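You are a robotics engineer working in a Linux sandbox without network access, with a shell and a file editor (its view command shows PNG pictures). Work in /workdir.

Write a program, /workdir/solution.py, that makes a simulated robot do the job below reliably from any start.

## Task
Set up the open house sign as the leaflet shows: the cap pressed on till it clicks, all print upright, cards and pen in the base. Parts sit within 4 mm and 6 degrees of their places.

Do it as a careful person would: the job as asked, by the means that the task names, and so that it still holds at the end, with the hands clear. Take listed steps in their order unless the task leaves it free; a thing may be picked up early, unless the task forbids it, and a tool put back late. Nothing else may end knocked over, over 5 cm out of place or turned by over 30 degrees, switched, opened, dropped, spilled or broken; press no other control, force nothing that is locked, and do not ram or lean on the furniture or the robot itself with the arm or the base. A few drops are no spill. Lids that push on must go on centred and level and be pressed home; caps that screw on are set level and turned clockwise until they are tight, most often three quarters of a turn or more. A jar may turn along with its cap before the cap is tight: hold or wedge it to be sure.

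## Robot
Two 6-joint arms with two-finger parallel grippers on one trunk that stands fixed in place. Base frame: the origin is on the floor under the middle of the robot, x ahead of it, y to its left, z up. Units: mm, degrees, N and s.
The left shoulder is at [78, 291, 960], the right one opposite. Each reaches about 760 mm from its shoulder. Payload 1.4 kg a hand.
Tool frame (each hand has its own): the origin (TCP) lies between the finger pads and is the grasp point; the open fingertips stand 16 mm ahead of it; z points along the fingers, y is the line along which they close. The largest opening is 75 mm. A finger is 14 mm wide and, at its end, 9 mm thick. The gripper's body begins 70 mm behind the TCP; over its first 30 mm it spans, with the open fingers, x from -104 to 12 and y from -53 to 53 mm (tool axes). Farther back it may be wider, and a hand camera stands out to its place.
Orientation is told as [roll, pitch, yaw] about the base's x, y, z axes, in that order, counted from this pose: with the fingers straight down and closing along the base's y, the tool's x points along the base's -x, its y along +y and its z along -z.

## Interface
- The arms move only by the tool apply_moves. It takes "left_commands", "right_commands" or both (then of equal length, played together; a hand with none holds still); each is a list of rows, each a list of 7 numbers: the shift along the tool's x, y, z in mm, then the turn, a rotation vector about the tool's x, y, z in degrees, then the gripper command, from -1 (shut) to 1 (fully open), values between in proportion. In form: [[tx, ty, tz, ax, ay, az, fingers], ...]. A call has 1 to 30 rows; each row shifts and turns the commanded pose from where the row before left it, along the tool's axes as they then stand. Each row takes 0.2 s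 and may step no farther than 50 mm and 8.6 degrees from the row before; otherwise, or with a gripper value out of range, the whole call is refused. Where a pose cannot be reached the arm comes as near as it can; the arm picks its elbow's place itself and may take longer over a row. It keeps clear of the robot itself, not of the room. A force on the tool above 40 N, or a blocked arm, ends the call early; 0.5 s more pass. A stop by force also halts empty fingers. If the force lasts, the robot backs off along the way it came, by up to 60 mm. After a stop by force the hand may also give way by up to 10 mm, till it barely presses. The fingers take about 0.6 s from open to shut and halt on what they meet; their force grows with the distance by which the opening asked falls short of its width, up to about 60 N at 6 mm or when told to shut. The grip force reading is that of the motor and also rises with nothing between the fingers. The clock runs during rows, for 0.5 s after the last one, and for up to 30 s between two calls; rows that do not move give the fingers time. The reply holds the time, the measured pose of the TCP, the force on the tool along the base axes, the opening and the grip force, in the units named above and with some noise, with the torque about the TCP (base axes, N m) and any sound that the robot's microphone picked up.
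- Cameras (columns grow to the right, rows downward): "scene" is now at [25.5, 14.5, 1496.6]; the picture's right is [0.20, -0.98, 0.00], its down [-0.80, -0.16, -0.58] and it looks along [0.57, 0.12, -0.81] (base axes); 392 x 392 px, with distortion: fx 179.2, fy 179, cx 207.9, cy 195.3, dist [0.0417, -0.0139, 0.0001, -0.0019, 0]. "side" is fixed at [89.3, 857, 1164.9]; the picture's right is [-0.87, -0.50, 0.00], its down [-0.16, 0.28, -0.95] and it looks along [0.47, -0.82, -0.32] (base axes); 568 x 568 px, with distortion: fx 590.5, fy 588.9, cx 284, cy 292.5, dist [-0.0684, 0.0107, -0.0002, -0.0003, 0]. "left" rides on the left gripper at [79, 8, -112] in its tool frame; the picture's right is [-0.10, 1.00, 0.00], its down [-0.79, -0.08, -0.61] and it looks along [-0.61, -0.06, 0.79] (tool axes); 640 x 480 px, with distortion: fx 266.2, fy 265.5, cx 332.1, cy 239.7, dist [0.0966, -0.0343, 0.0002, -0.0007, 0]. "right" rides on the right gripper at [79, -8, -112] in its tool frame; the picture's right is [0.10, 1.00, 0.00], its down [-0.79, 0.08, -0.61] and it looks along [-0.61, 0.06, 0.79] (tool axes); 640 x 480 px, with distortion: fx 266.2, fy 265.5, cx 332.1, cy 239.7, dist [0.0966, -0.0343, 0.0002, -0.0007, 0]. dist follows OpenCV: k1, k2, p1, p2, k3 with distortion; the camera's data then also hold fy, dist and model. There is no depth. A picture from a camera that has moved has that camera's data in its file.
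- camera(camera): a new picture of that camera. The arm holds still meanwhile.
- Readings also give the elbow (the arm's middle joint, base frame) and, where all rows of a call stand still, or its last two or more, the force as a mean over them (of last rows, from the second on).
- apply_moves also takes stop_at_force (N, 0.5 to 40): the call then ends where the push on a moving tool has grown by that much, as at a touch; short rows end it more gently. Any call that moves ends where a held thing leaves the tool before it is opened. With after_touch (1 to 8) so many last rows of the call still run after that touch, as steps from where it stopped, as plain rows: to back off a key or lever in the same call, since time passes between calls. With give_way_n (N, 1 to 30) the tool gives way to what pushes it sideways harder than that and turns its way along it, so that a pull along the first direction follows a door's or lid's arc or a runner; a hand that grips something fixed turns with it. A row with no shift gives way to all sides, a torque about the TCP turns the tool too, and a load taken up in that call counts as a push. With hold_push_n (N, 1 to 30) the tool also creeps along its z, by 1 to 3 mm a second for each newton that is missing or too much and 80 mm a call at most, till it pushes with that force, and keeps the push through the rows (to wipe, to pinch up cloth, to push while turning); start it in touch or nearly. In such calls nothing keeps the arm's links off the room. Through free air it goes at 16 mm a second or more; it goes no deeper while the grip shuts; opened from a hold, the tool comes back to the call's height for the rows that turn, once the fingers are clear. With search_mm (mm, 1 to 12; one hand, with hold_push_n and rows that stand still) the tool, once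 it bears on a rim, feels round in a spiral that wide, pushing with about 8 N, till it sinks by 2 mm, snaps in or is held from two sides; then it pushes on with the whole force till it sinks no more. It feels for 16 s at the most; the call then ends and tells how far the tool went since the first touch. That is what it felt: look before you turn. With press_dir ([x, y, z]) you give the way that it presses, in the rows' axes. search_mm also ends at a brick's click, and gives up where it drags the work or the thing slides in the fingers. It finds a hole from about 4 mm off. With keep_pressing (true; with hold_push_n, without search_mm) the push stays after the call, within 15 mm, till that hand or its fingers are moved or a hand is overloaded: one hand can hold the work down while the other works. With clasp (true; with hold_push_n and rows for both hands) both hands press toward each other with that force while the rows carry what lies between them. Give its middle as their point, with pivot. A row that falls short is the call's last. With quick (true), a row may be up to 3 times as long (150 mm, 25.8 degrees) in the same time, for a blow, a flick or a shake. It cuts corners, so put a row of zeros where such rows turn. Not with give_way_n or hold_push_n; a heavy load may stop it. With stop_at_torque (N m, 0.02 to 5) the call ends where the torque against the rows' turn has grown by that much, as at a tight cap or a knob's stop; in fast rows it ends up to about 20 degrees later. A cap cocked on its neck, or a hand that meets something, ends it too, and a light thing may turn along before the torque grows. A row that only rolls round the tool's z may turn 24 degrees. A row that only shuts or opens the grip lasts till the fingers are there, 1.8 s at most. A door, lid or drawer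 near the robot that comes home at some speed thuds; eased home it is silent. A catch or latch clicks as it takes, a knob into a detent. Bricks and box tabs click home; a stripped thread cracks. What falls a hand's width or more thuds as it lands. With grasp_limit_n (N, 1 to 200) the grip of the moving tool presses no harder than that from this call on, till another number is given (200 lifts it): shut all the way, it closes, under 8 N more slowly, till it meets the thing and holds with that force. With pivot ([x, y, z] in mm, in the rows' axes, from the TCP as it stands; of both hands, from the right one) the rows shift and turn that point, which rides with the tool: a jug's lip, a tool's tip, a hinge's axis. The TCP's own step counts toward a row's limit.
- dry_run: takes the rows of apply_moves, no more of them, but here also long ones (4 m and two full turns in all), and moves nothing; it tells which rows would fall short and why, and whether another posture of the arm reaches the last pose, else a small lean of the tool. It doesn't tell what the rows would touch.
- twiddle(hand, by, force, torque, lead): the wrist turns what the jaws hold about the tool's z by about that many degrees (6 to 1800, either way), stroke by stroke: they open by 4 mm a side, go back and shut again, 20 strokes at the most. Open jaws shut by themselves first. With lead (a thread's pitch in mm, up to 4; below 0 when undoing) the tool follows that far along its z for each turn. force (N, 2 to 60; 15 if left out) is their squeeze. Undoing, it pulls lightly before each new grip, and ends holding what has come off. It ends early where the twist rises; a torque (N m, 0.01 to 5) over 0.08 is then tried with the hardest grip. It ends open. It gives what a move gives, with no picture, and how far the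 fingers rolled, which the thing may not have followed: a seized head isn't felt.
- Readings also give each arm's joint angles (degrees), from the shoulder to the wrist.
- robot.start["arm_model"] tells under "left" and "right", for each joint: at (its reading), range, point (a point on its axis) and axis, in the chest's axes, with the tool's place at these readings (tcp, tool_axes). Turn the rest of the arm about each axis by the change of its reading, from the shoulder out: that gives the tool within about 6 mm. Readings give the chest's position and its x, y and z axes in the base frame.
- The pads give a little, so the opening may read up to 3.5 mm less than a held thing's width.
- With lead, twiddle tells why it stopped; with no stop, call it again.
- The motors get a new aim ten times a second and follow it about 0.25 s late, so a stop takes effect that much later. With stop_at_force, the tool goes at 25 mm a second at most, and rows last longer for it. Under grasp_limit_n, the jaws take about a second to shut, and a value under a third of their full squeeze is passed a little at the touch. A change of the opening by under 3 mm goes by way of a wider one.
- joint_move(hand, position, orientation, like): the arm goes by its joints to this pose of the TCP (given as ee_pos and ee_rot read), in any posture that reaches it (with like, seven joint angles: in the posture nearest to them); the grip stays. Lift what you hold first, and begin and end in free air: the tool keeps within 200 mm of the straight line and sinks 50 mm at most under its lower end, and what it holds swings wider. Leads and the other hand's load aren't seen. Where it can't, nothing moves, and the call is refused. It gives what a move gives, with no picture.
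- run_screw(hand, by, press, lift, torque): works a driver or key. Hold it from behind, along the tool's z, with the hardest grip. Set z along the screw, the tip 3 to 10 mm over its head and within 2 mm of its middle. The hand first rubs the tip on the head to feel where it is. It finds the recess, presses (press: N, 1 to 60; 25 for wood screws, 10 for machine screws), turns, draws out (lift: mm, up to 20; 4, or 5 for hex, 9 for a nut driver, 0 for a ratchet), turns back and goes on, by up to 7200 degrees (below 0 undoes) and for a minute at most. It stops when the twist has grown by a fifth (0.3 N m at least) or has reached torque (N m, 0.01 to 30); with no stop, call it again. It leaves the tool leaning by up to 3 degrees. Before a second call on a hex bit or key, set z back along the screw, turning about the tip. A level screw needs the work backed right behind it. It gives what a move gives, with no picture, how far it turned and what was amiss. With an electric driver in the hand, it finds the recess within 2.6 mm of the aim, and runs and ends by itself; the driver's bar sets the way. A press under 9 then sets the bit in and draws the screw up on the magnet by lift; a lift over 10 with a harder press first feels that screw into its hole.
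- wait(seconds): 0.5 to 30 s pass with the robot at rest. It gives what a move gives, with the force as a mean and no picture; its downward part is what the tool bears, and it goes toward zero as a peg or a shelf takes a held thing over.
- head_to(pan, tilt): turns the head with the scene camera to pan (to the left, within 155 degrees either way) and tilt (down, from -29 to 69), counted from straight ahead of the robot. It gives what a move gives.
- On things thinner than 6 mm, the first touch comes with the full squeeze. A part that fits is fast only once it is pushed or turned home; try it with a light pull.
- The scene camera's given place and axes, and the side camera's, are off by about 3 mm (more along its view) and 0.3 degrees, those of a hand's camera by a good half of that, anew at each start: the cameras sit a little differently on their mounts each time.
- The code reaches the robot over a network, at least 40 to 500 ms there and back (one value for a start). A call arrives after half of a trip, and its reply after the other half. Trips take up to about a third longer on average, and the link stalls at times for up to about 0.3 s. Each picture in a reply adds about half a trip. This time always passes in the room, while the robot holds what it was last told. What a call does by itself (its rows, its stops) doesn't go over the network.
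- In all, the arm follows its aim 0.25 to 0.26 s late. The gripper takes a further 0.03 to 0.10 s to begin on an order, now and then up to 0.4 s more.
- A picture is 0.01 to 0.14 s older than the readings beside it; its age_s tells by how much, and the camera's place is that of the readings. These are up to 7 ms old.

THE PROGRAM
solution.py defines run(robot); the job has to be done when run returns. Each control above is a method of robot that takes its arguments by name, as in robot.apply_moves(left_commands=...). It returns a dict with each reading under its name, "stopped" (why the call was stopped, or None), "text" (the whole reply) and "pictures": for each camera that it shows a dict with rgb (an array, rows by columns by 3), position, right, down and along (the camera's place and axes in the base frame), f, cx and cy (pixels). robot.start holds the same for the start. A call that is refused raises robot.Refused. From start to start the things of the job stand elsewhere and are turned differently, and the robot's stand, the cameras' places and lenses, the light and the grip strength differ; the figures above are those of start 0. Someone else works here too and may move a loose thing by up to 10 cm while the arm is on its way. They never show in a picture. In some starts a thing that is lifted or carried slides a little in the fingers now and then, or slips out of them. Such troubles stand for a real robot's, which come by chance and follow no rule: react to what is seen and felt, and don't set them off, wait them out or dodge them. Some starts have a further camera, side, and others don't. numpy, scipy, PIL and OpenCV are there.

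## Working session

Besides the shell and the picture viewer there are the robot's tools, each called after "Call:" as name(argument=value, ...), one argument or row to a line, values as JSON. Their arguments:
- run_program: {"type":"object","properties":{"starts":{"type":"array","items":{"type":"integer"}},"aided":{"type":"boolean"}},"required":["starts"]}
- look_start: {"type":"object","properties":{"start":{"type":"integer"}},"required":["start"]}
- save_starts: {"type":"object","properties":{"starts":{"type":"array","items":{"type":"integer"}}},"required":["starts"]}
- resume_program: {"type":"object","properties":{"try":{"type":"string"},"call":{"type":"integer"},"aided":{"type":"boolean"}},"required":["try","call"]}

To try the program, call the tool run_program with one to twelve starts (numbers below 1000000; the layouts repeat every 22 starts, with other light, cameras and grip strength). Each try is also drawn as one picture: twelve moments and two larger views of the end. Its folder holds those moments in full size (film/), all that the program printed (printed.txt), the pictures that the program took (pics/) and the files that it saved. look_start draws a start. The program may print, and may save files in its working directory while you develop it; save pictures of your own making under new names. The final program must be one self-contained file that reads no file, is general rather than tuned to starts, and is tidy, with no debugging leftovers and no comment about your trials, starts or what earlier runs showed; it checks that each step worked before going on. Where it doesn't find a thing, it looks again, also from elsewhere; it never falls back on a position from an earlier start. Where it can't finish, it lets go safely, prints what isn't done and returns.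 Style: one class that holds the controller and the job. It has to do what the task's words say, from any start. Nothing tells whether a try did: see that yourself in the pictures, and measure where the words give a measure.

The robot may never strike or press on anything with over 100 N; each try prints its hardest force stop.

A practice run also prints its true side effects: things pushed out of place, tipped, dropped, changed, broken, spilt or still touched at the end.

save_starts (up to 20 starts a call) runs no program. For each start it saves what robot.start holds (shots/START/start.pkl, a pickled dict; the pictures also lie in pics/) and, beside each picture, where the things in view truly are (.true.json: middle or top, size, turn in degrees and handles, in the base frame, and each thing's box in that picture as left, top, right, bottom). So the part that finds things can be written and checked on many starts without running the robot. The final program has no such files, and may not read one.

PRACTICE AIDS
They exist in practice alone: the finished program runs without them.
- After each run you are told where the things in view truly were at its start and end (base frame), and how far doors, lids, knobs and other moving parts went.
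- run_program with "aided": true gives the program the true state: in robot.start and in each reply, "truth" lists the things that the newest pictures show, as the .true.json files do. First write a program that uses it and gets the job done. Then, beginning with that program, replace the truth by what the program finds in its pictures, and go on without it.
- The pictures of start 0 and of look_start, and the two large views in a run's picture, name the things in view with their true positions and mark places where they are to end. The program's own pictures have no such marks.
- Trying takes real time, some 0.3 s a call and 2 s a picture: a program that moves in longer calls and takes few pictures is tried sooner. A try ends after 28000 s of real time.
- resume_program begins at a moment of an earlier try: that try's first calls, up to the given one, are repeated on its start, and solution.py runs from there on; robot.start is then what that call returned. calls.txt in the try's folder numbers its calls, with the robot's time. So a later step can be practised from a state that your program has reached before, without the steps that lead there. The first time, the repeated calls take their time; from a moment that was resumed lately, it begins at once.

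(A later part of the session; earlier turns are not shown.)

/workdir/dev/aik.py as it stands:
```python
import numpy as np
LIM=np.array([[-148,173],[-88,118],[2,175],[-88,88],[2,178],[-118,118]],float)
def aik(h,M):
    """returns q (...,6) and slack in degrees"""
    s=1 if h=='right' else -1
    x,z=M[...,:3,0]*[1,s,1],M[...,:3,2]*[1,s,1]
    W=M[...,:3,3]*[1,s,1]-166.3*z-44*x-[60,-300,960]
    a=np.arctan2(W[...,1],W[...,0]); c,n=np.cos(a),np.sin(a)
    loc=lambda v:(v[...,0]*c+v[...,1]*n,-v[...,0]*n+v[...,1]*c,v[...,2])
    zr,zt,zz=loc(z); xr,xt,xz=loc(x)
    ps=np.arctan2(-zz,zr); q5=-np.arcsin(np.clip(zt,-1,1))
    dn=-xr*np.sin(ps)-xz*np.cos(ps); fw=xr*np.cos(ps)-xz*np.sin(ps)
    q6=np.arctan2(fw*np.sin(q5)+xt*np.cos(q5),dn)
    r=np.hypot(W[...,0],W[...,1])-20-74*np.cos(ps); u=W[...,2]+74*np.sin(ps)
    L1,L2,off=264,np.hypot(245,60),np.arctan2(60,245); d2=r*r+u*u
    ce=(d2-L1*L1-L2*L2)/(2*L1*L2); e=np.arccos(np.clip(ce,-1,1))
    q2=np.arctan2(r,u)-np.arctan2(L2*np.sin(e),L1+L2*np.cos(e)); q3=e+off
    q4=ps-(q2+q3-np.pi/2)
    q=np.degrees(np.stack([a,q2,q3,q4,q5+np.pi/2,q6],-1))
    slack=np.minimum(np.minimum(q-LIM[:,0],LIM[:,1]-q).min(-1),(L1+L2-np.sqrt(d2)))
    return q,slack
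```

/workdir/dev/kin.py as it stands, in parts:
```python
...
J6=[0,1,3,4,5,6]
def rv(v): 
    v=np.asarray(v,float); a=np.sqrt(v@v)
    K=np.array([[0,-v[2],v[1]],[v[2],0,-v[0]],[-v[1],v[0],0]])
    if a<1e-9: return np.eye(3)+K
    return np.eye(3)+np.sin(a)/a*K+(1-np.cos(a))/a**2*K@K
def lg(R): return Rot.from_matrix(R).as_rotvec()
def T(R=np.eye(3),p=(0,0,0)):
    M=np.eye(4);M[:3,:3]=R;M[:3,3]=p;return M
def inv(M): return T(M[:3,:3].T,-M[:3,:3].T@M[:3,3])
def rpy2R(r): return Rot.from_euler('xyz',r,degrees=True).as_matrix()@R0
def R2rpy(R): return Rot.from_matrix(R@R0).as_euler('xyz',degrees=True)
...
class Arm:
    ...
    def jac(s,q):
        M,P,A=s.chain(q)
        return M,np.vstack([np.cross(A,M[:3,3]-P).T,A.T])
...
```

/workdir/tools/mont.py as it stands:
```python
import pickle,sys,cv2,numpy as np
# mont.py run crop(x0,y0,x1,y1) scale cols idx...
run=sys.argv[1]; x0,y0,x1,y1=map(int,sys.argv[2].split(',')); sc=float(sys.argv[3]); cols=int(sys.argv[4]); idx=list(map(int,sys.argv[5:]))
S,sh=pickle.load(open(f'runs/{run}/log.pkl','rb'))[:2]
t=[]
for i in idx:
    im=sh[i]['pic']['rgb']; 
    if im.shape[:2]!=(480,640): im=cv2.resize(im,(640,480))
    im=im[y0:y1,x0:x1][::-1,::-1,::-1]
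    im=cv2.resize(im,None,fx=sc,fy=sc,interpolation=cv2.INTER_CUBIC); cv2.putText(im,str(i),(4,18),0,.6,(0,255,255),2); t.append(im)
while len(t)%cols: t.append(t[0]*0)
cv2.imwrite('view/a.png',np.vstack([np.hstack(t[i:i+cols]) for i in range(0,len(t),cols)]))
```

View /workdir/view/a.png

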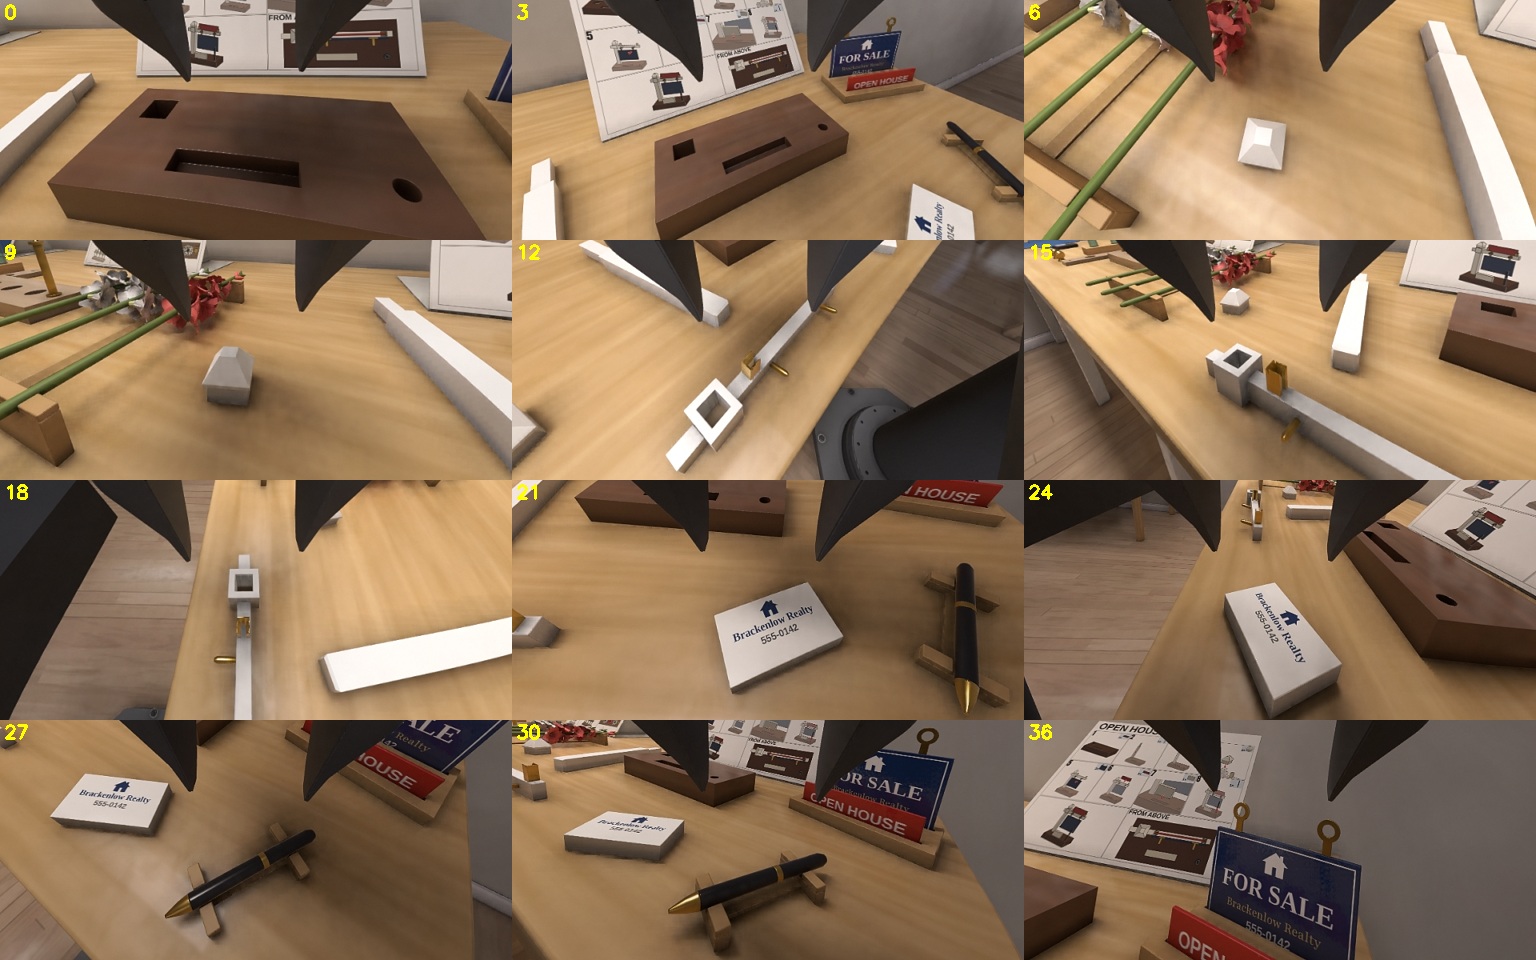

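```bash
cd /workdir; python3 - <<'E'
import sys;sys.path.insert(0,'dev')
from kin import *
import pickle
np.set_printoptions(precision=2,suppress=True,linewidth=200)
S,sh=pickle.load(open('runs/007_start10/log.pkl','rb'))
for h in('left','right'):
    A=Arm(S,h);D=[];Tq=[]
    for s in sh:
        if s['cam']!=h: continue
        r=s['read'];q=np.array(r[h+'_joint angles'])[J6];M,J=A.jac(q)
        J=J.copy();J[:3]/=1000
        Tq.append(J.T@np.r_[r[h+'_force'],r[h+'_torque']]);D.append(np.radians(s['qc'][h]-q))
    D=np.array(D);Tq=np.array(Tq)
    for j in range(6):
        k=np.polyfit(D[:,j],Tq[:,j],1);print(h,j,k,np.std(Tq[:,j]-np.polyval(k,D[:,j])),np.std(Tq[:,j]))
print(sh[3]['read']); print({k:v for k,v in sh[3]['pic'].items() if k!='rgb'})
S,sh=pickle.load(open('runs/008_start10/log.pkl','rb'));print(len(sh))
E
python3 tools/mont.py 008_start10 120,0,520,400 1.3 3 0 1 2 3 4
```

```text
left 0 [-45.66   0.13] 0.21726063652031316 0.3602537799248669
left 1 [26.8   0.25] 0.43203460954026784 0.7454443425065759
left 2 [-106.59   -0.  ] 0.6340936633063063 2.0847354831107703
left 3 [38.19  0.28] 1.0323336595475974 1.4160426957461727
left 4 [-0.01 -0.05] 0.18639360381021505 0.18639372462519616
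left 5 [-5.74  0.02] 0.15793933158835033 0.19175431341491597
right 0 [-36.4   -0.04] 0.3112028259842876 0.43444405603136904
right 1 [26.28  0.19] 0.7040507934142602 0.9486862637812367
right 2 [-103.84   -0.25] 0.8491359104725249 2.2709333113310346
right 3 [54.68  0.35] 0.9722322682925323 1.543405166589863
right 4 [-5.53  0.02] 0.18569263928025298 0.22648631584965415
right 5 [-3.54 -0.05] 0.13640660595465223 0.15914089829380945
{'stopped': None, 'time_s': 11.6, 'left_ee_pos': [411.8, 131.1, 958.4], 'left_ee_rot': [-0.2, -31.7, -24.7], 'left_force': [4.7, -1.7, 0.7], 'left_torque': [-0.09, -0.09, -0.12], 'left_gripper_width': 75.0, 'left_grasp_force': 0.1, 'left_joint angles': [25.7, 6.9, 0.0, 105.1, 36.3, 90.3, 0.9], 'left_elbow': [107.2, 278.5, 1222.4], 'right_ee_pos': [299.7, -480.7, 980.8], 'right_ee_rot': [-0.3, -10.1, 0.1], 'right_force': [-3.1, 3.3, -1.5], 'right_torque': [-0.02, 0.12, -0.07], 'right_gripper_width': 75.2, 'right_grasp_force': 0.1, 'right_joint angles': [-35.3, 6.1, 0.0, 97.0, 68.4, 84.4, -35.0], 'right_elbow': [98.2, -329.0, 1223.4], "left joints allow a turn about the tool's z of": [120.0, -120.0], 'chest position': [-0.0, -0.0, 960.1], 'chest axes': [[1.0, 0.0, 0.0], [0.0, 1.0, 0.0], [0.0, 0.0, 1.0]], 'head pan, tilt': [10.5, 54.9]}
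{'position': array([ 300.6,  191.4, 1012.5]), 'right': array([0.49, 0.87, 0.05]), 'down': array([ 0.29, -0.21,  0.93]), 'along': array([ 0.82, -0.44, -0.35]), 'f': 266.2, 'cx': 332.1, 'cy': 239.7, 'fy': 265.5, 'dist': array([ 0.1 , -0.03,  0.  , -0.  ,  0.  ]), 'model': 'radial', 'age_s': 0.032}
5
```

View /workdir/view/a.png

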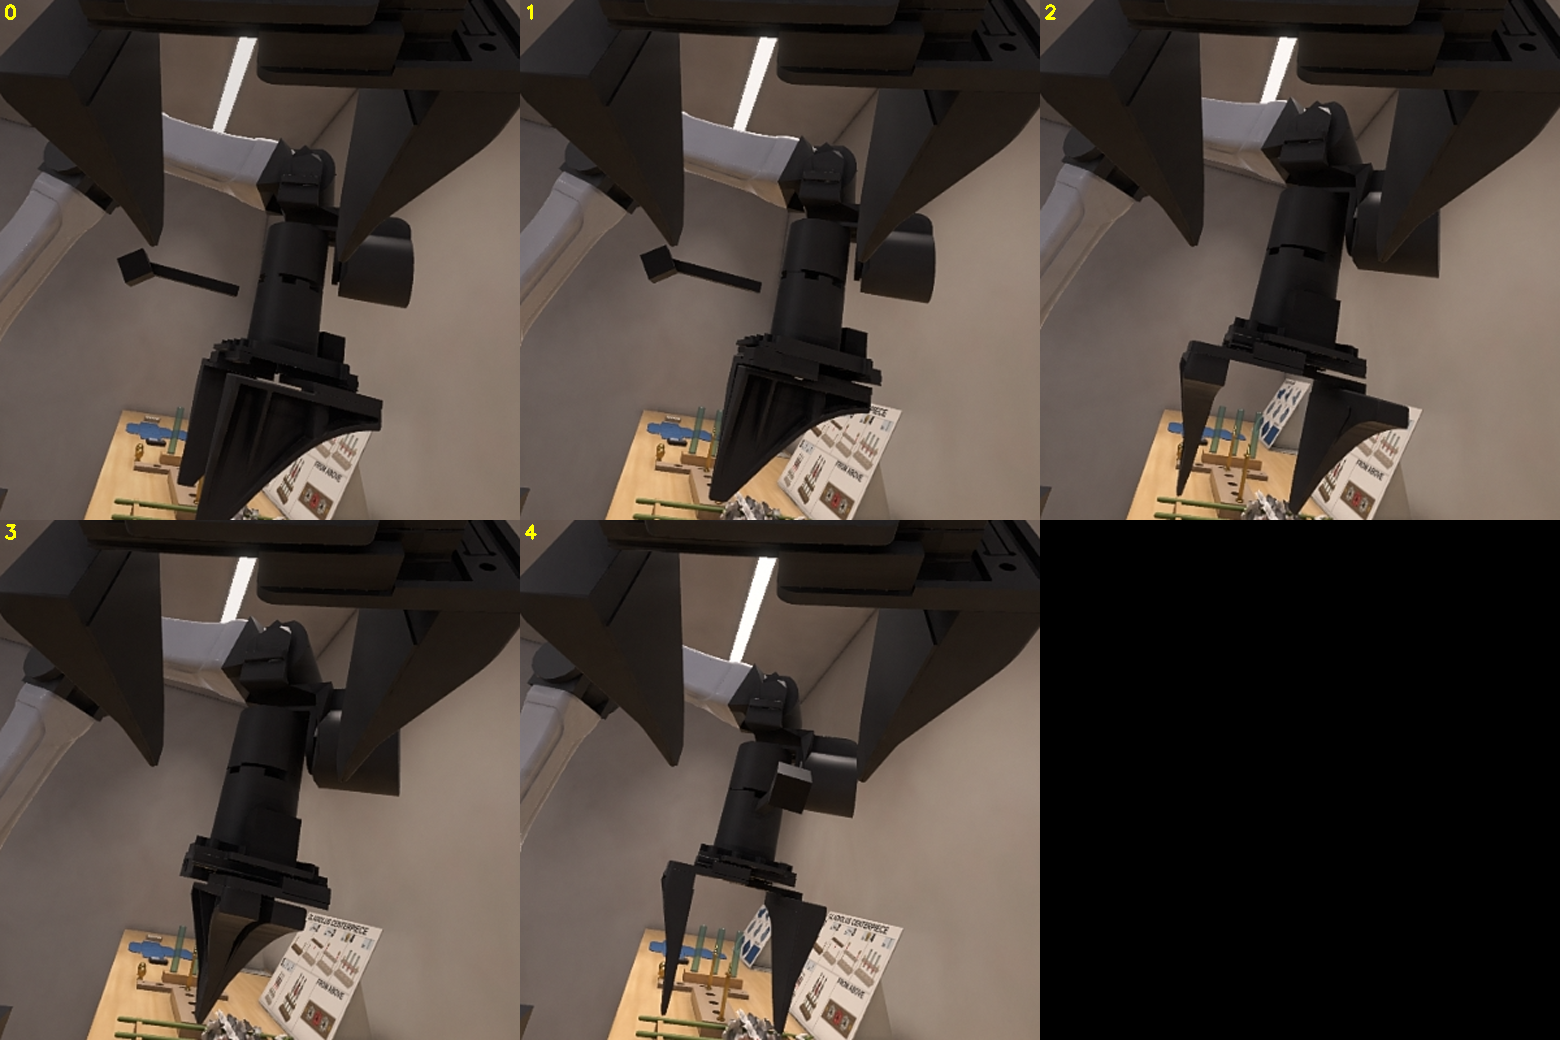

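```bash
cd /workdir; cat > dev/e1.py <<'E'
import numpy as np, pickle
from scipy.spatial.transform import Rotation as Rot
from kin import rv,lg,T,inv,rpy2R,R2rpy,J6
from aik import aik
np.set_printoptions(precision=2,suppress=True,linewidth=200)
X,Y,Z=np.eye(3)
LINK=np.array([[0,0,0],[20,0,0],[0,0,264],[-60,0,245],[0,0,74],[0,0,0.]])
def chain(h,q):
    s=1 if h=='right' else -1
    R=np.eye(3);p=np.array([60,-300*s,960.]);P=[];A=[]
    for l,a,v in zip(LINK,(Z*s,Y,Y,Y,X*s,Z*s),np.radians(q-[0,0,0,0,90,0])):
        p=p+R@l;P.append(p);A.append(R@a);R=R@rv(a*v)
    return T(R,p+R@[44,0,166.3]),np.array(P),np.array(A)
def fk(h,q): return chain(h,q)[0]
def jac(h,q):
    M,P,A=chain(h,q);return M,np.vstack([np.cross(A,M[:3,3]-P).T,A.T])
BAND=np.array([.33,1.1,.9,1.3,1.05,.88])
class B:
    def __init__(s,r):
        s.r=r;s.q={};s.qc={};s.g={'left':1.,'right':1.};s.take(r.start);s.b={h:np.array([BAND,BAND]) for h in s.g};s.log=[]
    def take(s,r):
        s.last=r
        for h in('left','right'):
            q=np.array(r[h+'_joint angles'])[J6];M,J=jac(h,q);J=np.radians(J)
            e=np.r_[np.array(r[h+'_ee_pos'])-M[:3,3],lg(rpy2R(r[h+'_ee_rot'])@M[:3,:3].T)];W=np.array([1/.06]*3+[1/np.radians(.03)]*3)
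            Jw=J*W[:,None];s.q[h]=q+np.linalg.solve(Jw.T@Jw+np.eye(6)/.03**2,Jw.T@(e*W))
        if r.get('stopped'):print('STOP',r['stopped'])
        return r
    def sync(s,h):
        M=fk(h,s.q[h]);s.qc[h]=s.q[h].copy()
        s.take(s.r.joint_move(hand=h,position=M[:3,3].tolist(),orientation=R2rpy(M[:3,:3]).tolist(),like=np.insert(s.q[h],2,0).tolist()))
    def play(s,h,qs,**kw):
        C=fk(h,s.qc[h]);rows=[]
        for q in qs:
            M=fk(h,q);D=inv(C)@M;C=M;rows.append([*D[:3,3].tolist(),*np.degrees(lg(D[:3,:3])).tolist(),s.g[h]])
        for i in range(0,len(rows),30): r=s.take(s.r.apply_moves(**{h+'_commands':rows[i:i+30]},**kw))
        s.qc[h]=np.array(qs[-1]);s.log.append((h,s.qc[h].copy(),s.q[h].copy(),r[h+'_force'],r[h+'_torque'],r['time_s']));return r
    def ramp(s,h,c,hold=2):
        a=s.qc[h];n=int(np.abs(c-a).max()/3)+1
        return s.play(h,[a+(c-a)*(i+1)/n for i in range(n)]+[c]*hold)
    def step(s,h,qt,hold=2):
        q0=s.q[h].copy();e=qt-q0;sg=np.sign(e);k=(sg>0).astype(int);j=np.arange(6);b=s.b[h]
        c=np.where(np.abs(e)>np.array([.02,.02,.02,.04,.04,.06]),qt+sg*b[k,j],s.qc[h])
        s.ramp(h,c,hold);d=s.q[h]-q0;act=np.abs(e)>.02
        lag=sg*(c-s.q[h])
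        b[k,j]=np.where(act&((d*sg>.03)|(lag>b[k,j])),lag,b[k,j])
    def err(s,h,M):
        C=fk(h,s.q[h]);return np.r_[C[:3,3]-M[:3,3],np.degrees(lg(C[:3,:3]@M[:3,:3].T))]
def run(r):
    s=B(r);h='left'
    for k in s.g:s.sync(k)
    rng=np.random.default_rng(0)
    for t in range(5):
        M=T(rpy2R([0,-30,-10]),np.array([400,220,900])+rng.normal(size=3)*(4));q=aik(h,M)[0];o=[]
        for i in range(6):
            s.step(h,q);e=s.err(h,M);o.append('%.2f/%.2f'%(np.linalg.norm(e[:3]),np.linalg.norm(e[3:])))
        print('servo',o)
    print(s.b[h])
    for w in range(2):
        s.take(r.wait(seconds=4));print('creep',s.err(h,M))
    for t in range(8):
        M[2,3]-=3;s.step(h,aik(h,M)[0]);print('down',s.err(h,M),s.qc[h]-s.q[h])
    s.g[h]=-1.
    for z in(850,790,770,770):
        M=T(rpy2R([0,0,0]),[340,240,z]);s.step(h,aik(h,M)[0])
    for z in range(764,740,-4):
        M[2,3]=z;s.step(h,aik(h,M)[0]);print('touch',z,s.err(h,M),s.last['left_force'])
    K=np.array([80,80,80,10,10,10.]);c0=s.qc[h].copy();q0=s.q[h].copy()
    for f in(4,8,12,16,20,25,30,36,42):
        J=jac(h,q0)[1];tau=J[:3].T@np.array([0,0,-f])/1000
        rr=s.ramp(h,c0+np.degrees(tau/K),3);print('F',f,s.err(h,M),s.qc[h]-s.q[h],rr['left_force'],rr['left_torque'])
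        if rr['stopped']:print(rr['text'][:600]);break
    s.play(h,[s.qc[h]]*2);print('after',s.err(h,M),s.last['left_force'])
    s.sync(h);print('sync',s.err(h,M),s.last['left_force'],s.last['time_s'])
    M[2,3]=900;s.step(h,aik(h,M)[0])
    pickle.dump(s.log,open('log.pkl','wb'))
E
cat > solution.py <<'E'
import sys; sys.path.insert(0,'/workdir/dev')
from e1 import run
E
python3 - <<'E'
import sys;sys.path.insert(0,'/workdir/dev')
from e1 import *
from kin import Arm
S=pickle.load(open('/workdir/shots/3/start.pkl','rb'))
for h in('left','right'):
    q=np.array([20,30,80,20,60,40.]);print(np.abs(Arm(S,h).fk(q)-fk(h,q)).max(),aik(h,fk(h,q)))
E
```

```text
0.07280266966540694 (array([20., 30., 80., 20., 60., 40.]), np.float64(58.00000000000001))
0.0821599359168772 (array([20., 30., 80., 20., 60., 40.]), np.float64(58.00000000000001))
```

Call:
run_program(
  starts=[0],
  aided=true,
)

```text
start 0: the program ran to its end; ended at 103 s after 62 calls; force stops 1, the hardest at 40 N; side effects: none; picture: runs/009_start0/film.png
truly, at the start (base frame, mm): sign base middle [569.0, 104.0, 759.0], turned -88.0 degrees; sign post middle [543.0, 281.0, 753.0], turned -87.0 degrees; sign arm middle [535.0, 366.0, 763.0], turned 10.0 degrees; sign panel middle [583.0, -196.0, 815.0], turned -70.0 degrees; open house strip middle [531.0, -216.0, 767.0], turned -70.0 degrees; business card pack middle [340.0, -43.0, 748.0], turned -75.0 degrees; pen middle [382.0, -146.0, 756.0], turned -81.0 degrees; post cap middle [438.0, 131.0, 758.0], turned 102.0 degrees; pen rest middle [382.0, -146.0, 747.0], turned -81.0 degrees; slotted holder middle [557.0, -206.0, 749.0], turned -70.0 degrees
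truly, at the end (base frame, mm): sign base middle [569.0, 104.0, 759.0], turned -88.0 degrees; sign post middle [543.0, 281.0, 753.0], turned -87.0 degrees; sign arm middle [535.0, 366.0, 763.0], turned 10.0 degrees; sign panel middle [583.0, -196.0, 815.0], turned -70.0 degrees; open house strip middle [531.0, -216.0, 767.0], turned -70.0 degrees; business card pack middle [340.0, -43.0, 748.0], turned -75.0 degrees; pen middle [382.0, -146.0, 756.0], turned -81.0 degrees; post cap middle [438.0, 131.0, 758.0], turned 102.0 degrees; silk gladiolus middle [474.0, 575.0, 776.0], turned -90.0 degrees; pen rest middle [382.0, -146.0, 747.0], turned -81.0 degrees; slotted holder middle [557.0, -206.0, 749.0], turned -70.0 degrees; stem rest middle [466.0, 650.0, 759.0], turned -90.0 degrees; silk gladiolus middle [474.0, 650.0, 776.0], turned -90.0 degrees
.    0.06] [-0.04  0.88  1.18 -1.62  0.37 -0.58]
down [ 0.01 -0.1  -0.53 -0.05 -0.09 -0.03] [-0.04  0.89  1.   -1.35 -0.66 -0.56]
down [-0.23  0.16 -0.02 -0.04 -0.14 -0.02] [-0.01  1.04  0.79 -1.14 -0.67 -0.55]
down [-0.01 -0.22  0.29 -0.08  0.12 -0.07] [ 0.17  1.    0.94 -1.35 -0.56 -0.55]
down [-0.09 -0.13 -0.32  0.11 -0.04 -0.05] [ 0.08  0.98  0.87 -1.24  0.25 -0.56]
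touch 764 [ 0.17 -0.22 -0.19 -0.11 -0.22  0.11] [-0.4, -0.4, 4.0]
touch 760 [ 0.89  0.69  0.28  0.11 -0.    0.11] [-5.3, -1.1, 2.6]
touch 756 [ 0.51 -0.05 -0.13 -0.09 -0.09 -0.08] [0.0, 0.1, 2.8]
touch 752 [ 0.48 -0.14  2.72  0.06 -0.2  -0.02] [1.4, 0.1, 7.6]
touch 748 [ 0.42  0.12  5.92 -0.12 -0.17  0.16] [0.0, -0.6, 11.5]
touch 744 [ 0.36  0.07  8.93  0.   -0.12  0.11] [-4.2, 1.3, 18.7]
F 4 [ 0.38  0.12  8.42 -0.02 -0.11  0.13] [-0.13  5.02  1.27 -4.98  0.16  0.99] [-2.6, 0.1, 23.3] [-0.01, -0.09, -0.04]
F 8 [ 0.2  -0.21  7.86  0.1  -0.02  0.07] [-0.25  5.62  1.71 -6.    0.24  0.93] [-3.8, 0.6, 26.1] [-0.04, -0.1, -0.11]
F 12 [ 0.4   0.43  7.28  0.09 -0.01  0.19] [-0.11  6.27  2.07 -6.87  0.44  0.95] [-2.1, 0.1, 28.3] [-0.04, -0.1, -0.1]
F 16 [-1.18  0.73  4.71  0.18  0.41  0.19] [-0.11  6.51  2.4  -7.74  0.61  0.94] [-0.5, 0.2, 31.2] [-0.04, -0.07, -0.08]
F 20 [-2.11  1.18  3.64  0.22  0.62  0.21] [-0.06  7.08  2.7  -8.68  0.79  0.97] [-1.1, 0.5, 33.6] [-0.05, -0.1, -0.07]
F 25 [-4.49  1.39  2.6   0.34  0.92  0.17] [-0.14  7.96  2.83 -9.83  0.96  0.93] [-0.1, -0.5, 38.2] [-0.07, -0.06, -0.11]
STOP stopped in row 3 (left hand): the force on the tool passed its limit at 40 N (the readings are from after the stop); the commanded pose is now the measured one
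F 30 [ 0.46  3.46 10.75  0.78  0.    0.12] [  0.06  10.27   3.81 -12.12   0.59   1.19] [-1.1, 1.1, 3.1] [0.05, 0.09, -0.06]
time_s: 97.2
left_ee_pos: [340.5, 243.5, 754.7]
left_ee_rot: [0.8, 0.0, 0.1]
left_force: [-1.1, 1.1, 3.1]
left_mean force: [-0.3, 0.76, 40.94]
left_torque: [0.05, 0.09, -0.06]
left_gripper_width: 0.3
left_grasp_force: 0.1
left_joint angles: [10.3, 32.4, 0.0, 119.5, 28.3, 90.7, 10.4]
left_elbow: [220.6, 269.9, 1182.2]
right_ee_pos: [271.8, -445.3, 969.1]
right_ee_rot: [-0.8, 1.4, -0.7]
right_force: [0.4, -0.1, -0.6]
right_mean force: [0.53, -0.76, -0.43]
right_torque: [-0.01, 0.0, 0.01]
right_gripper_width: 74.9
right_grasp_force: 0.1
right_joint angles: [-28.9, 5.7, 0.0, 101.3, 73.9, 91.3, -28
after [ 0.38  3.43 10.91  0.73  0.01  0.12] [0.7, 0.8, 5.2]
sync [ 0.03  4.03 11.87  0.86  0.13  0.15] [0.4, 0.6, 2.7] 99.4
```

```bash
cd /workdir; head -20 runs/009_start0/printed.txt
```

```text
servo ['3.46/0.71', '1.97/0.41', '2.46/0.38', '1.66/0.26', '1.25/0.23', '1.50/0.18']
servo ['1.16/0.20', '0.76/0.32', '0.36/0.11', '1.80/0.24', '1.34/0.16', '0.92/0.12']
servo ['1.83/0.33', '1.85/0.40', '1.54/0.32', '3.91/0.46', '0.78/0.16', '0.96/0.20']
servo ['2.12/0.87', '2.16/0.83', '1.79/0.43', '0.32/0.17', '0.51/0.09', '0.69/0.18']
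servo ['2.64/0.31', '1.26/0.22', '1.73/0.13', '2.43/0.31', '2.15/0.24', '2.14/0.24']
[[ 0.04  1.5   1.05  1.13  0.73  0.6 ]
 [ 0.29  0.75  0.85  1.    0.7  -0.64]]
creep [-1.32  1.16 -2.23  0.05  0.28  0.1 ]
creep [-1.88  1.16 -2.8   0.07  0.4   0.09]
down [-0.29  0.26  0.52  0.16 -0.06 -0.01] [ 0.23  0.89  0.67 -1.23  0.53 -0.54]
down [ 0.47 -0.02  1.15 -0.05 -0.15 -0.02] [-0.02  1.01  0.95 -1.29 -0.7  -0.55]
down [-0.31 -0.72 -0.12 -0.02  0.2  -0.15] [ 0.14  0.89  1.11 -1.53 -0.64 -0.56]
down [ 0.13  0.32  0.19  0.14 -0.    0.06] [-0.04  0.88  1.18 -1.62  0.37 -0.58]
down [ 0.01 -0.1  -0.53 -0.05 -0.09 -0.03] [-0.04  0.89  1.   -1.35 -0.66 -0.56]
down [-0.23  0.16 -0.02 -0.04 -0.14 -0.02] [-0.01  1.04  0.79 -1.14 -0.67 -0.55]
down [-0.01 -0.22  0.29 -0.08  0.12 -0.07] [ 0.17  1.    0.94 -1.35 -0.56 -0.55]
down [-0.09 -0.13 -0.32  0.11 -0.04 -0.05] [ 0.08  0.98  0.87 -1.24  0.25 -0.56]
touch 764 [ 0.17 -0.22 -0.19 -0.11 -0.22  0.11] [-0.4, -0.4, 4.0]
touch 760 [ 0.89  0.69  0.28  0.11 -0.    0.11] [-5.3, -1.1, 2.6]
touch 756 [ 0.51 -0.05 -0.13 -0.09 -0.09 -0.08] [0.0, 0.1, 2.8]
```

```bash
cd /workdir; cat > dev/e2.py <<'E'
from e1 import *
def run(r):
    s=B(r);h='left'
    for k in s.g:s.sync(k)
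    M=T(rpy2R([0,-30,-10]),np.array([400,220,900]));q=aik(h,M)[0]
    s.step(h,q-1);s.step(h,q);s.log=[]
    for d,n in((.08,16),(-.15,24),(.4,10),(0,6)):
        for i in range(n): s.play(h,[s.qc[h]+d])
    s.play(h,[s.q[h]+0])
    for i in range(4): s.play(h,[s.qc[h]]*10)
    s.play(h,[s.q[h]-BAND*.5])
    for i in range(4): s.play(h,[s.qc[h]]*10)
    for d,n in((-3,1),(0,2),(3,1),(0,2),(-3,8),(0,2),(3,8),(0,2)):
        if d: s.play(h,[s.qc[h]+d*(i+1)/n for i in range(n)])
        else:
            for i in range(n): s.play(h,[s.qc[h]])
    pickle.dump(s.log,open('log.pkl','wb'))
E
cat > solution.py <<'E'
import sys; sys.path.insert(0,'/workdir/dev')
from e2 import run
E
```

```text
(no output)
```

Call:
run_program(
  starts=[0],
  aided=true,
)

```text
start 0: the program crashed; ended at 90 s after 71 calls; force stops 0; side effects: none; picture: runs/010_start0/film.png
truly, at the start (base frame, mm): sign base middle [569.0, 104.0, 759.0], turned -88.0 degrees; sign post middle [543.0, 281.0, 753.0], turned -87.0 degrees; sign arm middle [535.0, 366.0, 763.0], turned 10.0 degrees; sign panel middle [583.0, -196.0, 815.0], turned -70.0 degrees; open house strip middle [531.0, -216.0, 767.0], turned -70.0 degrees; business card pack middle [340.0, -43.0, 748.0], turned -75.0 degrees; pen middle [382.0, -146.0, 756.0], turned -81.0 degrees; post cap middle [438.0, 131.0, 758.0], turned 102.0 degrees; pen rest middle [382.0, -146.0, 747.0], turned -81.0 degrees; slotted holder middle [557.0, -206.0, 749.0], turned -70.0 degrees
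truly, at the end (base frame, mm): sign base middle [569.0, 104.0, 759.0], turned -88.0 degrees; sign post middle [543.0, 281.0, 753.0], turned -87.0 degrees; sign arm middle [535.0, 366.0, 763.0], turned 10.0 degrees; sign panel middle [583.0, -196.0, 815.0], turned -70.0 degrees; open house strip middle [531.0, -216.0, 767.0], turned -70.0 degrees; business card pack middle [340.0, -43.0, 748.0], turned -75.0 degrees; pen middle [382.0, -146.0, 756.0], turned -81.0 degrees; post cap middle [438.0, 131.0, 758.0], turned 102.0 degrees; silk gladiolus middle [474.0, 575.0, 776.0], turned -90.0 degrees; pen rest middle [382.0, -146.0, 747.0], turned -81.0 degrees; slotted holder middle [557.0, -206.0, 749.0], turned -70.0 degrees; silk gladiolus middle [474.0, 650.0, 776.0], turned -90.0 degrees; stem rest middle [466.0, 650.0, 759.0], turned -90.0 degrees
Traceback (most recent call last):
  File "/workdir/dev/e2.py", line 14, in run
    if d: s.play(h,[s.qc[h]+d*(i+1)/n for i in range(n)])
          ~~~~~~^^^^^^^^^^^^^^^^^^^^^^^^^^^^^^^^^^^^^^^^^
  File "/workdir/dev/e1.py", line 36, in play
    for i in range(0,len(rows),30): r=s.take(s.r.apply_moves(**{h+'_commands':rows[i:i+30]},**kw))
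                                             ~~~~~~~~~~~~~~~^^^^^^^^^^^^^^^^^^^^^^^^^^^^^^^^^^^^^
Refused: row 1 steps farther than a row can; nothing moved
```

```bash
cd /workdir; python3 - <<'E'
import pickle,numpy as np,glob
np.set_printoptions(precision=2,suppress=True,linewidth=200,floatmode='fixed',sign=' ')
L=pickle.load(open(sorted(glob.glob('runs/*/log.pkl'))[-1],'rb'))
for i,(a,b) in enumerate(zip(L,L[1:])): 
    if i<50 and i%2 and not 4<i<14: continue
    print(i,'%.1f'%(b[5]-a[5]),'%.2f'%(b[1]-a[1])[1],b[1]-b[2],b[2]-a[2])
E
```

```text
0 1.4 -0.64 [ 0.10 -1.48  0.85 -1.30 -0.92  0.86] [ 0.31 -0.89  0.29 -0.35 -0.23  0.13]
2 1.4 -2.58 [ 0.11 -1.44 -0.93 -1.35 -0.73  0.88] [ 0.07 -0.12 -0.43  0.01 -0.28 -0.03]
4 1.5 -2.47 [-0.01 -1.38  0.61  1.39 -0.61  0.78] [ 0.10 -0.18  0.25  0.18 -0.20  0.05]
5 1.3 2.50 [ 0.18  0.93 -1.11 -0.96  0.84  1.10] [ 0.12  0.19  0.05 -0.18  0.22 -0.08]
6 1.5 0.03 [ 0.24  0.93 -1.16  1.28  0.91  0.87] [ 0.01  0.02 -0.14  0.18 -0.02  0.47]
7 1.3 0.00 [ 0.32  0.95 -1.18 -0.99  0.97 -0.80] [-0.02 -0.02 -0.02 -0.08  0.01 -0.20]
8 1.4 0.01 [ 0.35  0.93 -0.95 -0.97  1.01 -0.82] [ 0.05  0.03 -0.26 -0.02  0.03  0.02]
9 1.4 0.00 [ 0.32  0.92  1.06 -1.01  0.92 -0.85] [ 0.06  0.01  0.03  0.04  0.09  0.03]
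10 1.4 0.00 [-0.00  0.94  0.98 -1.01 -0.44 -0.71] [-0.20 -0.02  0.28 -0.03 -0.22 -0.23]
11 1.4 1.05 [-0.22  1.14 -1.13 -1.23 -0.72 -0.71] [-0.89  0.85  0.03 -0.80 -0.19 -0.97]
12 1.4 0.21 [-0.42  1.06 -1.26 -1.34 -1.02 -0.74] [-0.02  0.29 -0.07 -0.11  0.01  0.04]
13 1.3 -2.52 [-0.40 -1.33 -1.19 -1.15 -0.92 -0.68] [-0.22 -0.13 -0.19 -0.31 -0.40 -0.07]
14 1.4 2.44 [-0.06  0.95  0.56  1.44  0.81 -0.78] [ 0.40  0.16  0.49  0.04  0.21  0.10]
16 1.4 2.28 [-0.41  0.87 -1.37 -0.97  0.61 -0.71] [ 0.01  0.12  0.06 -0.28  0.31  0.05]
18 1.3 -0.11 [ 0.33 -1.47  0.57  1.04  0.93  1.08] [ 0.19 -0.04  0.04  0.48  0.05  0.37]
20 1.4 -0.06 [ 0.51 -1.57  0.61 -1.28  1.10  0.99] [ 0.01 -0.01 -0.03 -0.40  0.00  0.13]
22 1.4 -0.03 [ 0.51 -1.48  0.55  1.09  1.02 -0.62] [ 0.05 -0.16  0.03  0.08  0.08 -0.02]
24 1.5 -0.09 [ 0.36 -1.64  1.17 -1.40  0.85 -0.63] [ 0.40 -0.02  0.16 -0.02  0.31  0.05]
26 1.4 2.51 [-0.04  0.80 -1.05  1.15 -0.76 -0.55] [-0.13  0.18 -0.65  0.07 -0.14 -0.07]
28 1.4 2.33 [-0.04  0.75  0.85 -1.13 -0.73 -0.60] [-0.20  0.08  0.61 -0.29 -0.18 -0.04]
30 1.4 0.42 [-0.02  1.01  0.95 -1.29 -0.70 -0.55] [-0.08  0.29  0.33 -0.77 -0.20  0.01]
32 1.4 0.19 [-0.04  0.88  1.18 -1.62  0.37 -0.58] [-0.07  0.20  0.53 -0.89  0.25  0.01]
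34 1.4 0.33 [-0.01  1.04  0.79 -1.14 -0.67 -0.55] [-0.03  0.18  0.46 -0.68  0.01 -0.02]
36 1.5 0.30 [ 0.08  0.98  0.87 -1.24  0.25 -0.56] [ 0.11  0.32  0.64 -1.06  0.26  0.00]
38 2.4 7.75 [-0.41  1.29  0.27 -0.76 -0.87  1.07] [ -0.40   7.65   5.87 -13.03  -0.38   1.60]
40 1.4 -2.79 [-0.15 -1.44  0.87 -1.42 -0.87 -0.72] [ 0.27 -0.21  0.17 -0.24 -0.07 -0.16]
42 1.4 0.78 [-0.30  1.18 -0.83 -1.26  0.07 -0.81] [-0.09  0.86 -0.31 -0.30  0.18 -0.09]
44 1.4 0.65 [-0.18  1.68  0.68 -1.50 -0.02  1.03] [ 0.09  0.12  0.14 -0.35  0.17  0.16]
46 1.4 1.78 [-0.15  4.35  0.92 -4.10 -0.05  0.98] [ 0.07  0.21 -0.04 -0.10  0.11  0.03]
48 1.6 0.76 [-0.25  5.62  1.71 -6.00  0.24  0.93] [ 0.12  0.16 -0.08  0.04  0.10  0.06]
50 1.5 0.76 [-0.11  6.51  2.40 -7.74  0.61  0.94] [ 0.00  0.53  0.02 -0.11  0.01  0.00]
51 1.6 0.76 [-0.06  7.08  2.70 -8.68  0.79  0.97] [-0.05  0.20  0.06 -0.04  0.00 -0.03]
52 1.6 0.95 [-0.14  7.96  2.83 -9.83  0.96  0.93] [ 0.08  0.07  0.32 -0.07  0.07  0.04]
53 1.3 0.95 [  0.06  10.27   3.81 -12.12   0.59   1.19] [-0.20 -1.36 -0.53  1.07  0.59 -0.25]
54 1.2 0.00 [  0.08  10.31   3.79 -12.14   0.64   1.20] [-0.02 -0.04  0.02  0.02 -0.04 -0.01]
55 4.4 -29.08 [ 0.23 -1.68 -0.80  0.82 -0.99  1.01] [ -0.12 -17.09 -13.58  31.21  -0.43   0.14]
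```

```bash
cd /workdir; sed -i 's/for d,n in((-3,1),(0,2),(3,1),(0,2),(-3,8),(0,2),(3,8),(0,2))/for d,n in((-3,2),(0,2),(3,2),(0,2),(-3,10),(0,2),(3,10),(0,2))/' dev/e2.py
```

```text
(no output)
```

Call:
run_program(
  starts=[0],
  aided=true,
)

```text
start 0: the program ran to its end; ended at 106 s after 82 calls; force stops 0; side effects: none; picture: runs/011_start0/film.png
truly, at the start (base frame, mm): sign base middle [569.0, 104.0, 759.0], turned -88.0 degrees; sign post middle [543.0, 281.0, 753.0], turned -87.0 degrees; sign arm middle [535.0, 366.0, 763.0], turned 10.0 degrees; sign panel middle [583.0, -196.0, 815.0], turned -70.0 degrees; open house strip middle [531.0, -216.0, 767.0], turned -70.0 degrees; business card pack middle [340.0, -43.0, 748.0], turned -75.0 degrees; pen middle [382.0, -146.0, 756.0], turned -81.0 degrees; post cap middle [438.0, 131.0, 758.0], turned 102.0 degrees; pen rest middle [382.0, -146.0, 747.0], turned -81.0 degrees; slotted holder middle [557.0, -206.0, 749.0], turned -70.0 degrees
truly, at the end (base frame, mm): sign base middle [569.0, 104.0, 759.0], turned -88.0 degrees; sign post middle [543.0, 281.0, 753.0], turned -87.0 degrees; sign arm middle [535.0, 366.0, 763.0], turned 10.0 degrees; sign panel middle [583.0, -196.0, 815.0], turned -70.0 degrees; open house strip middle [531.0, -216.0, 767.0], turned -70.0 degrees; business card pack middle [340.0, -43.0, 748.0], turned -75.0 degrees; pen middle [382.0, -146.0, 756.0], turned -81.0 degrees; post cap middle [438.0, 131.0, 758.0], turned 102.0 degrees; silk gladiolus middle [474.0, 575.0, 776.0], turned -90.0 degrees; pen rest middle [382.0, -146.0, 747.0], turned -81.0 degrees; slotted holder middle [557.0, -206.0, 749.0], turned -70.0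 degrees
```

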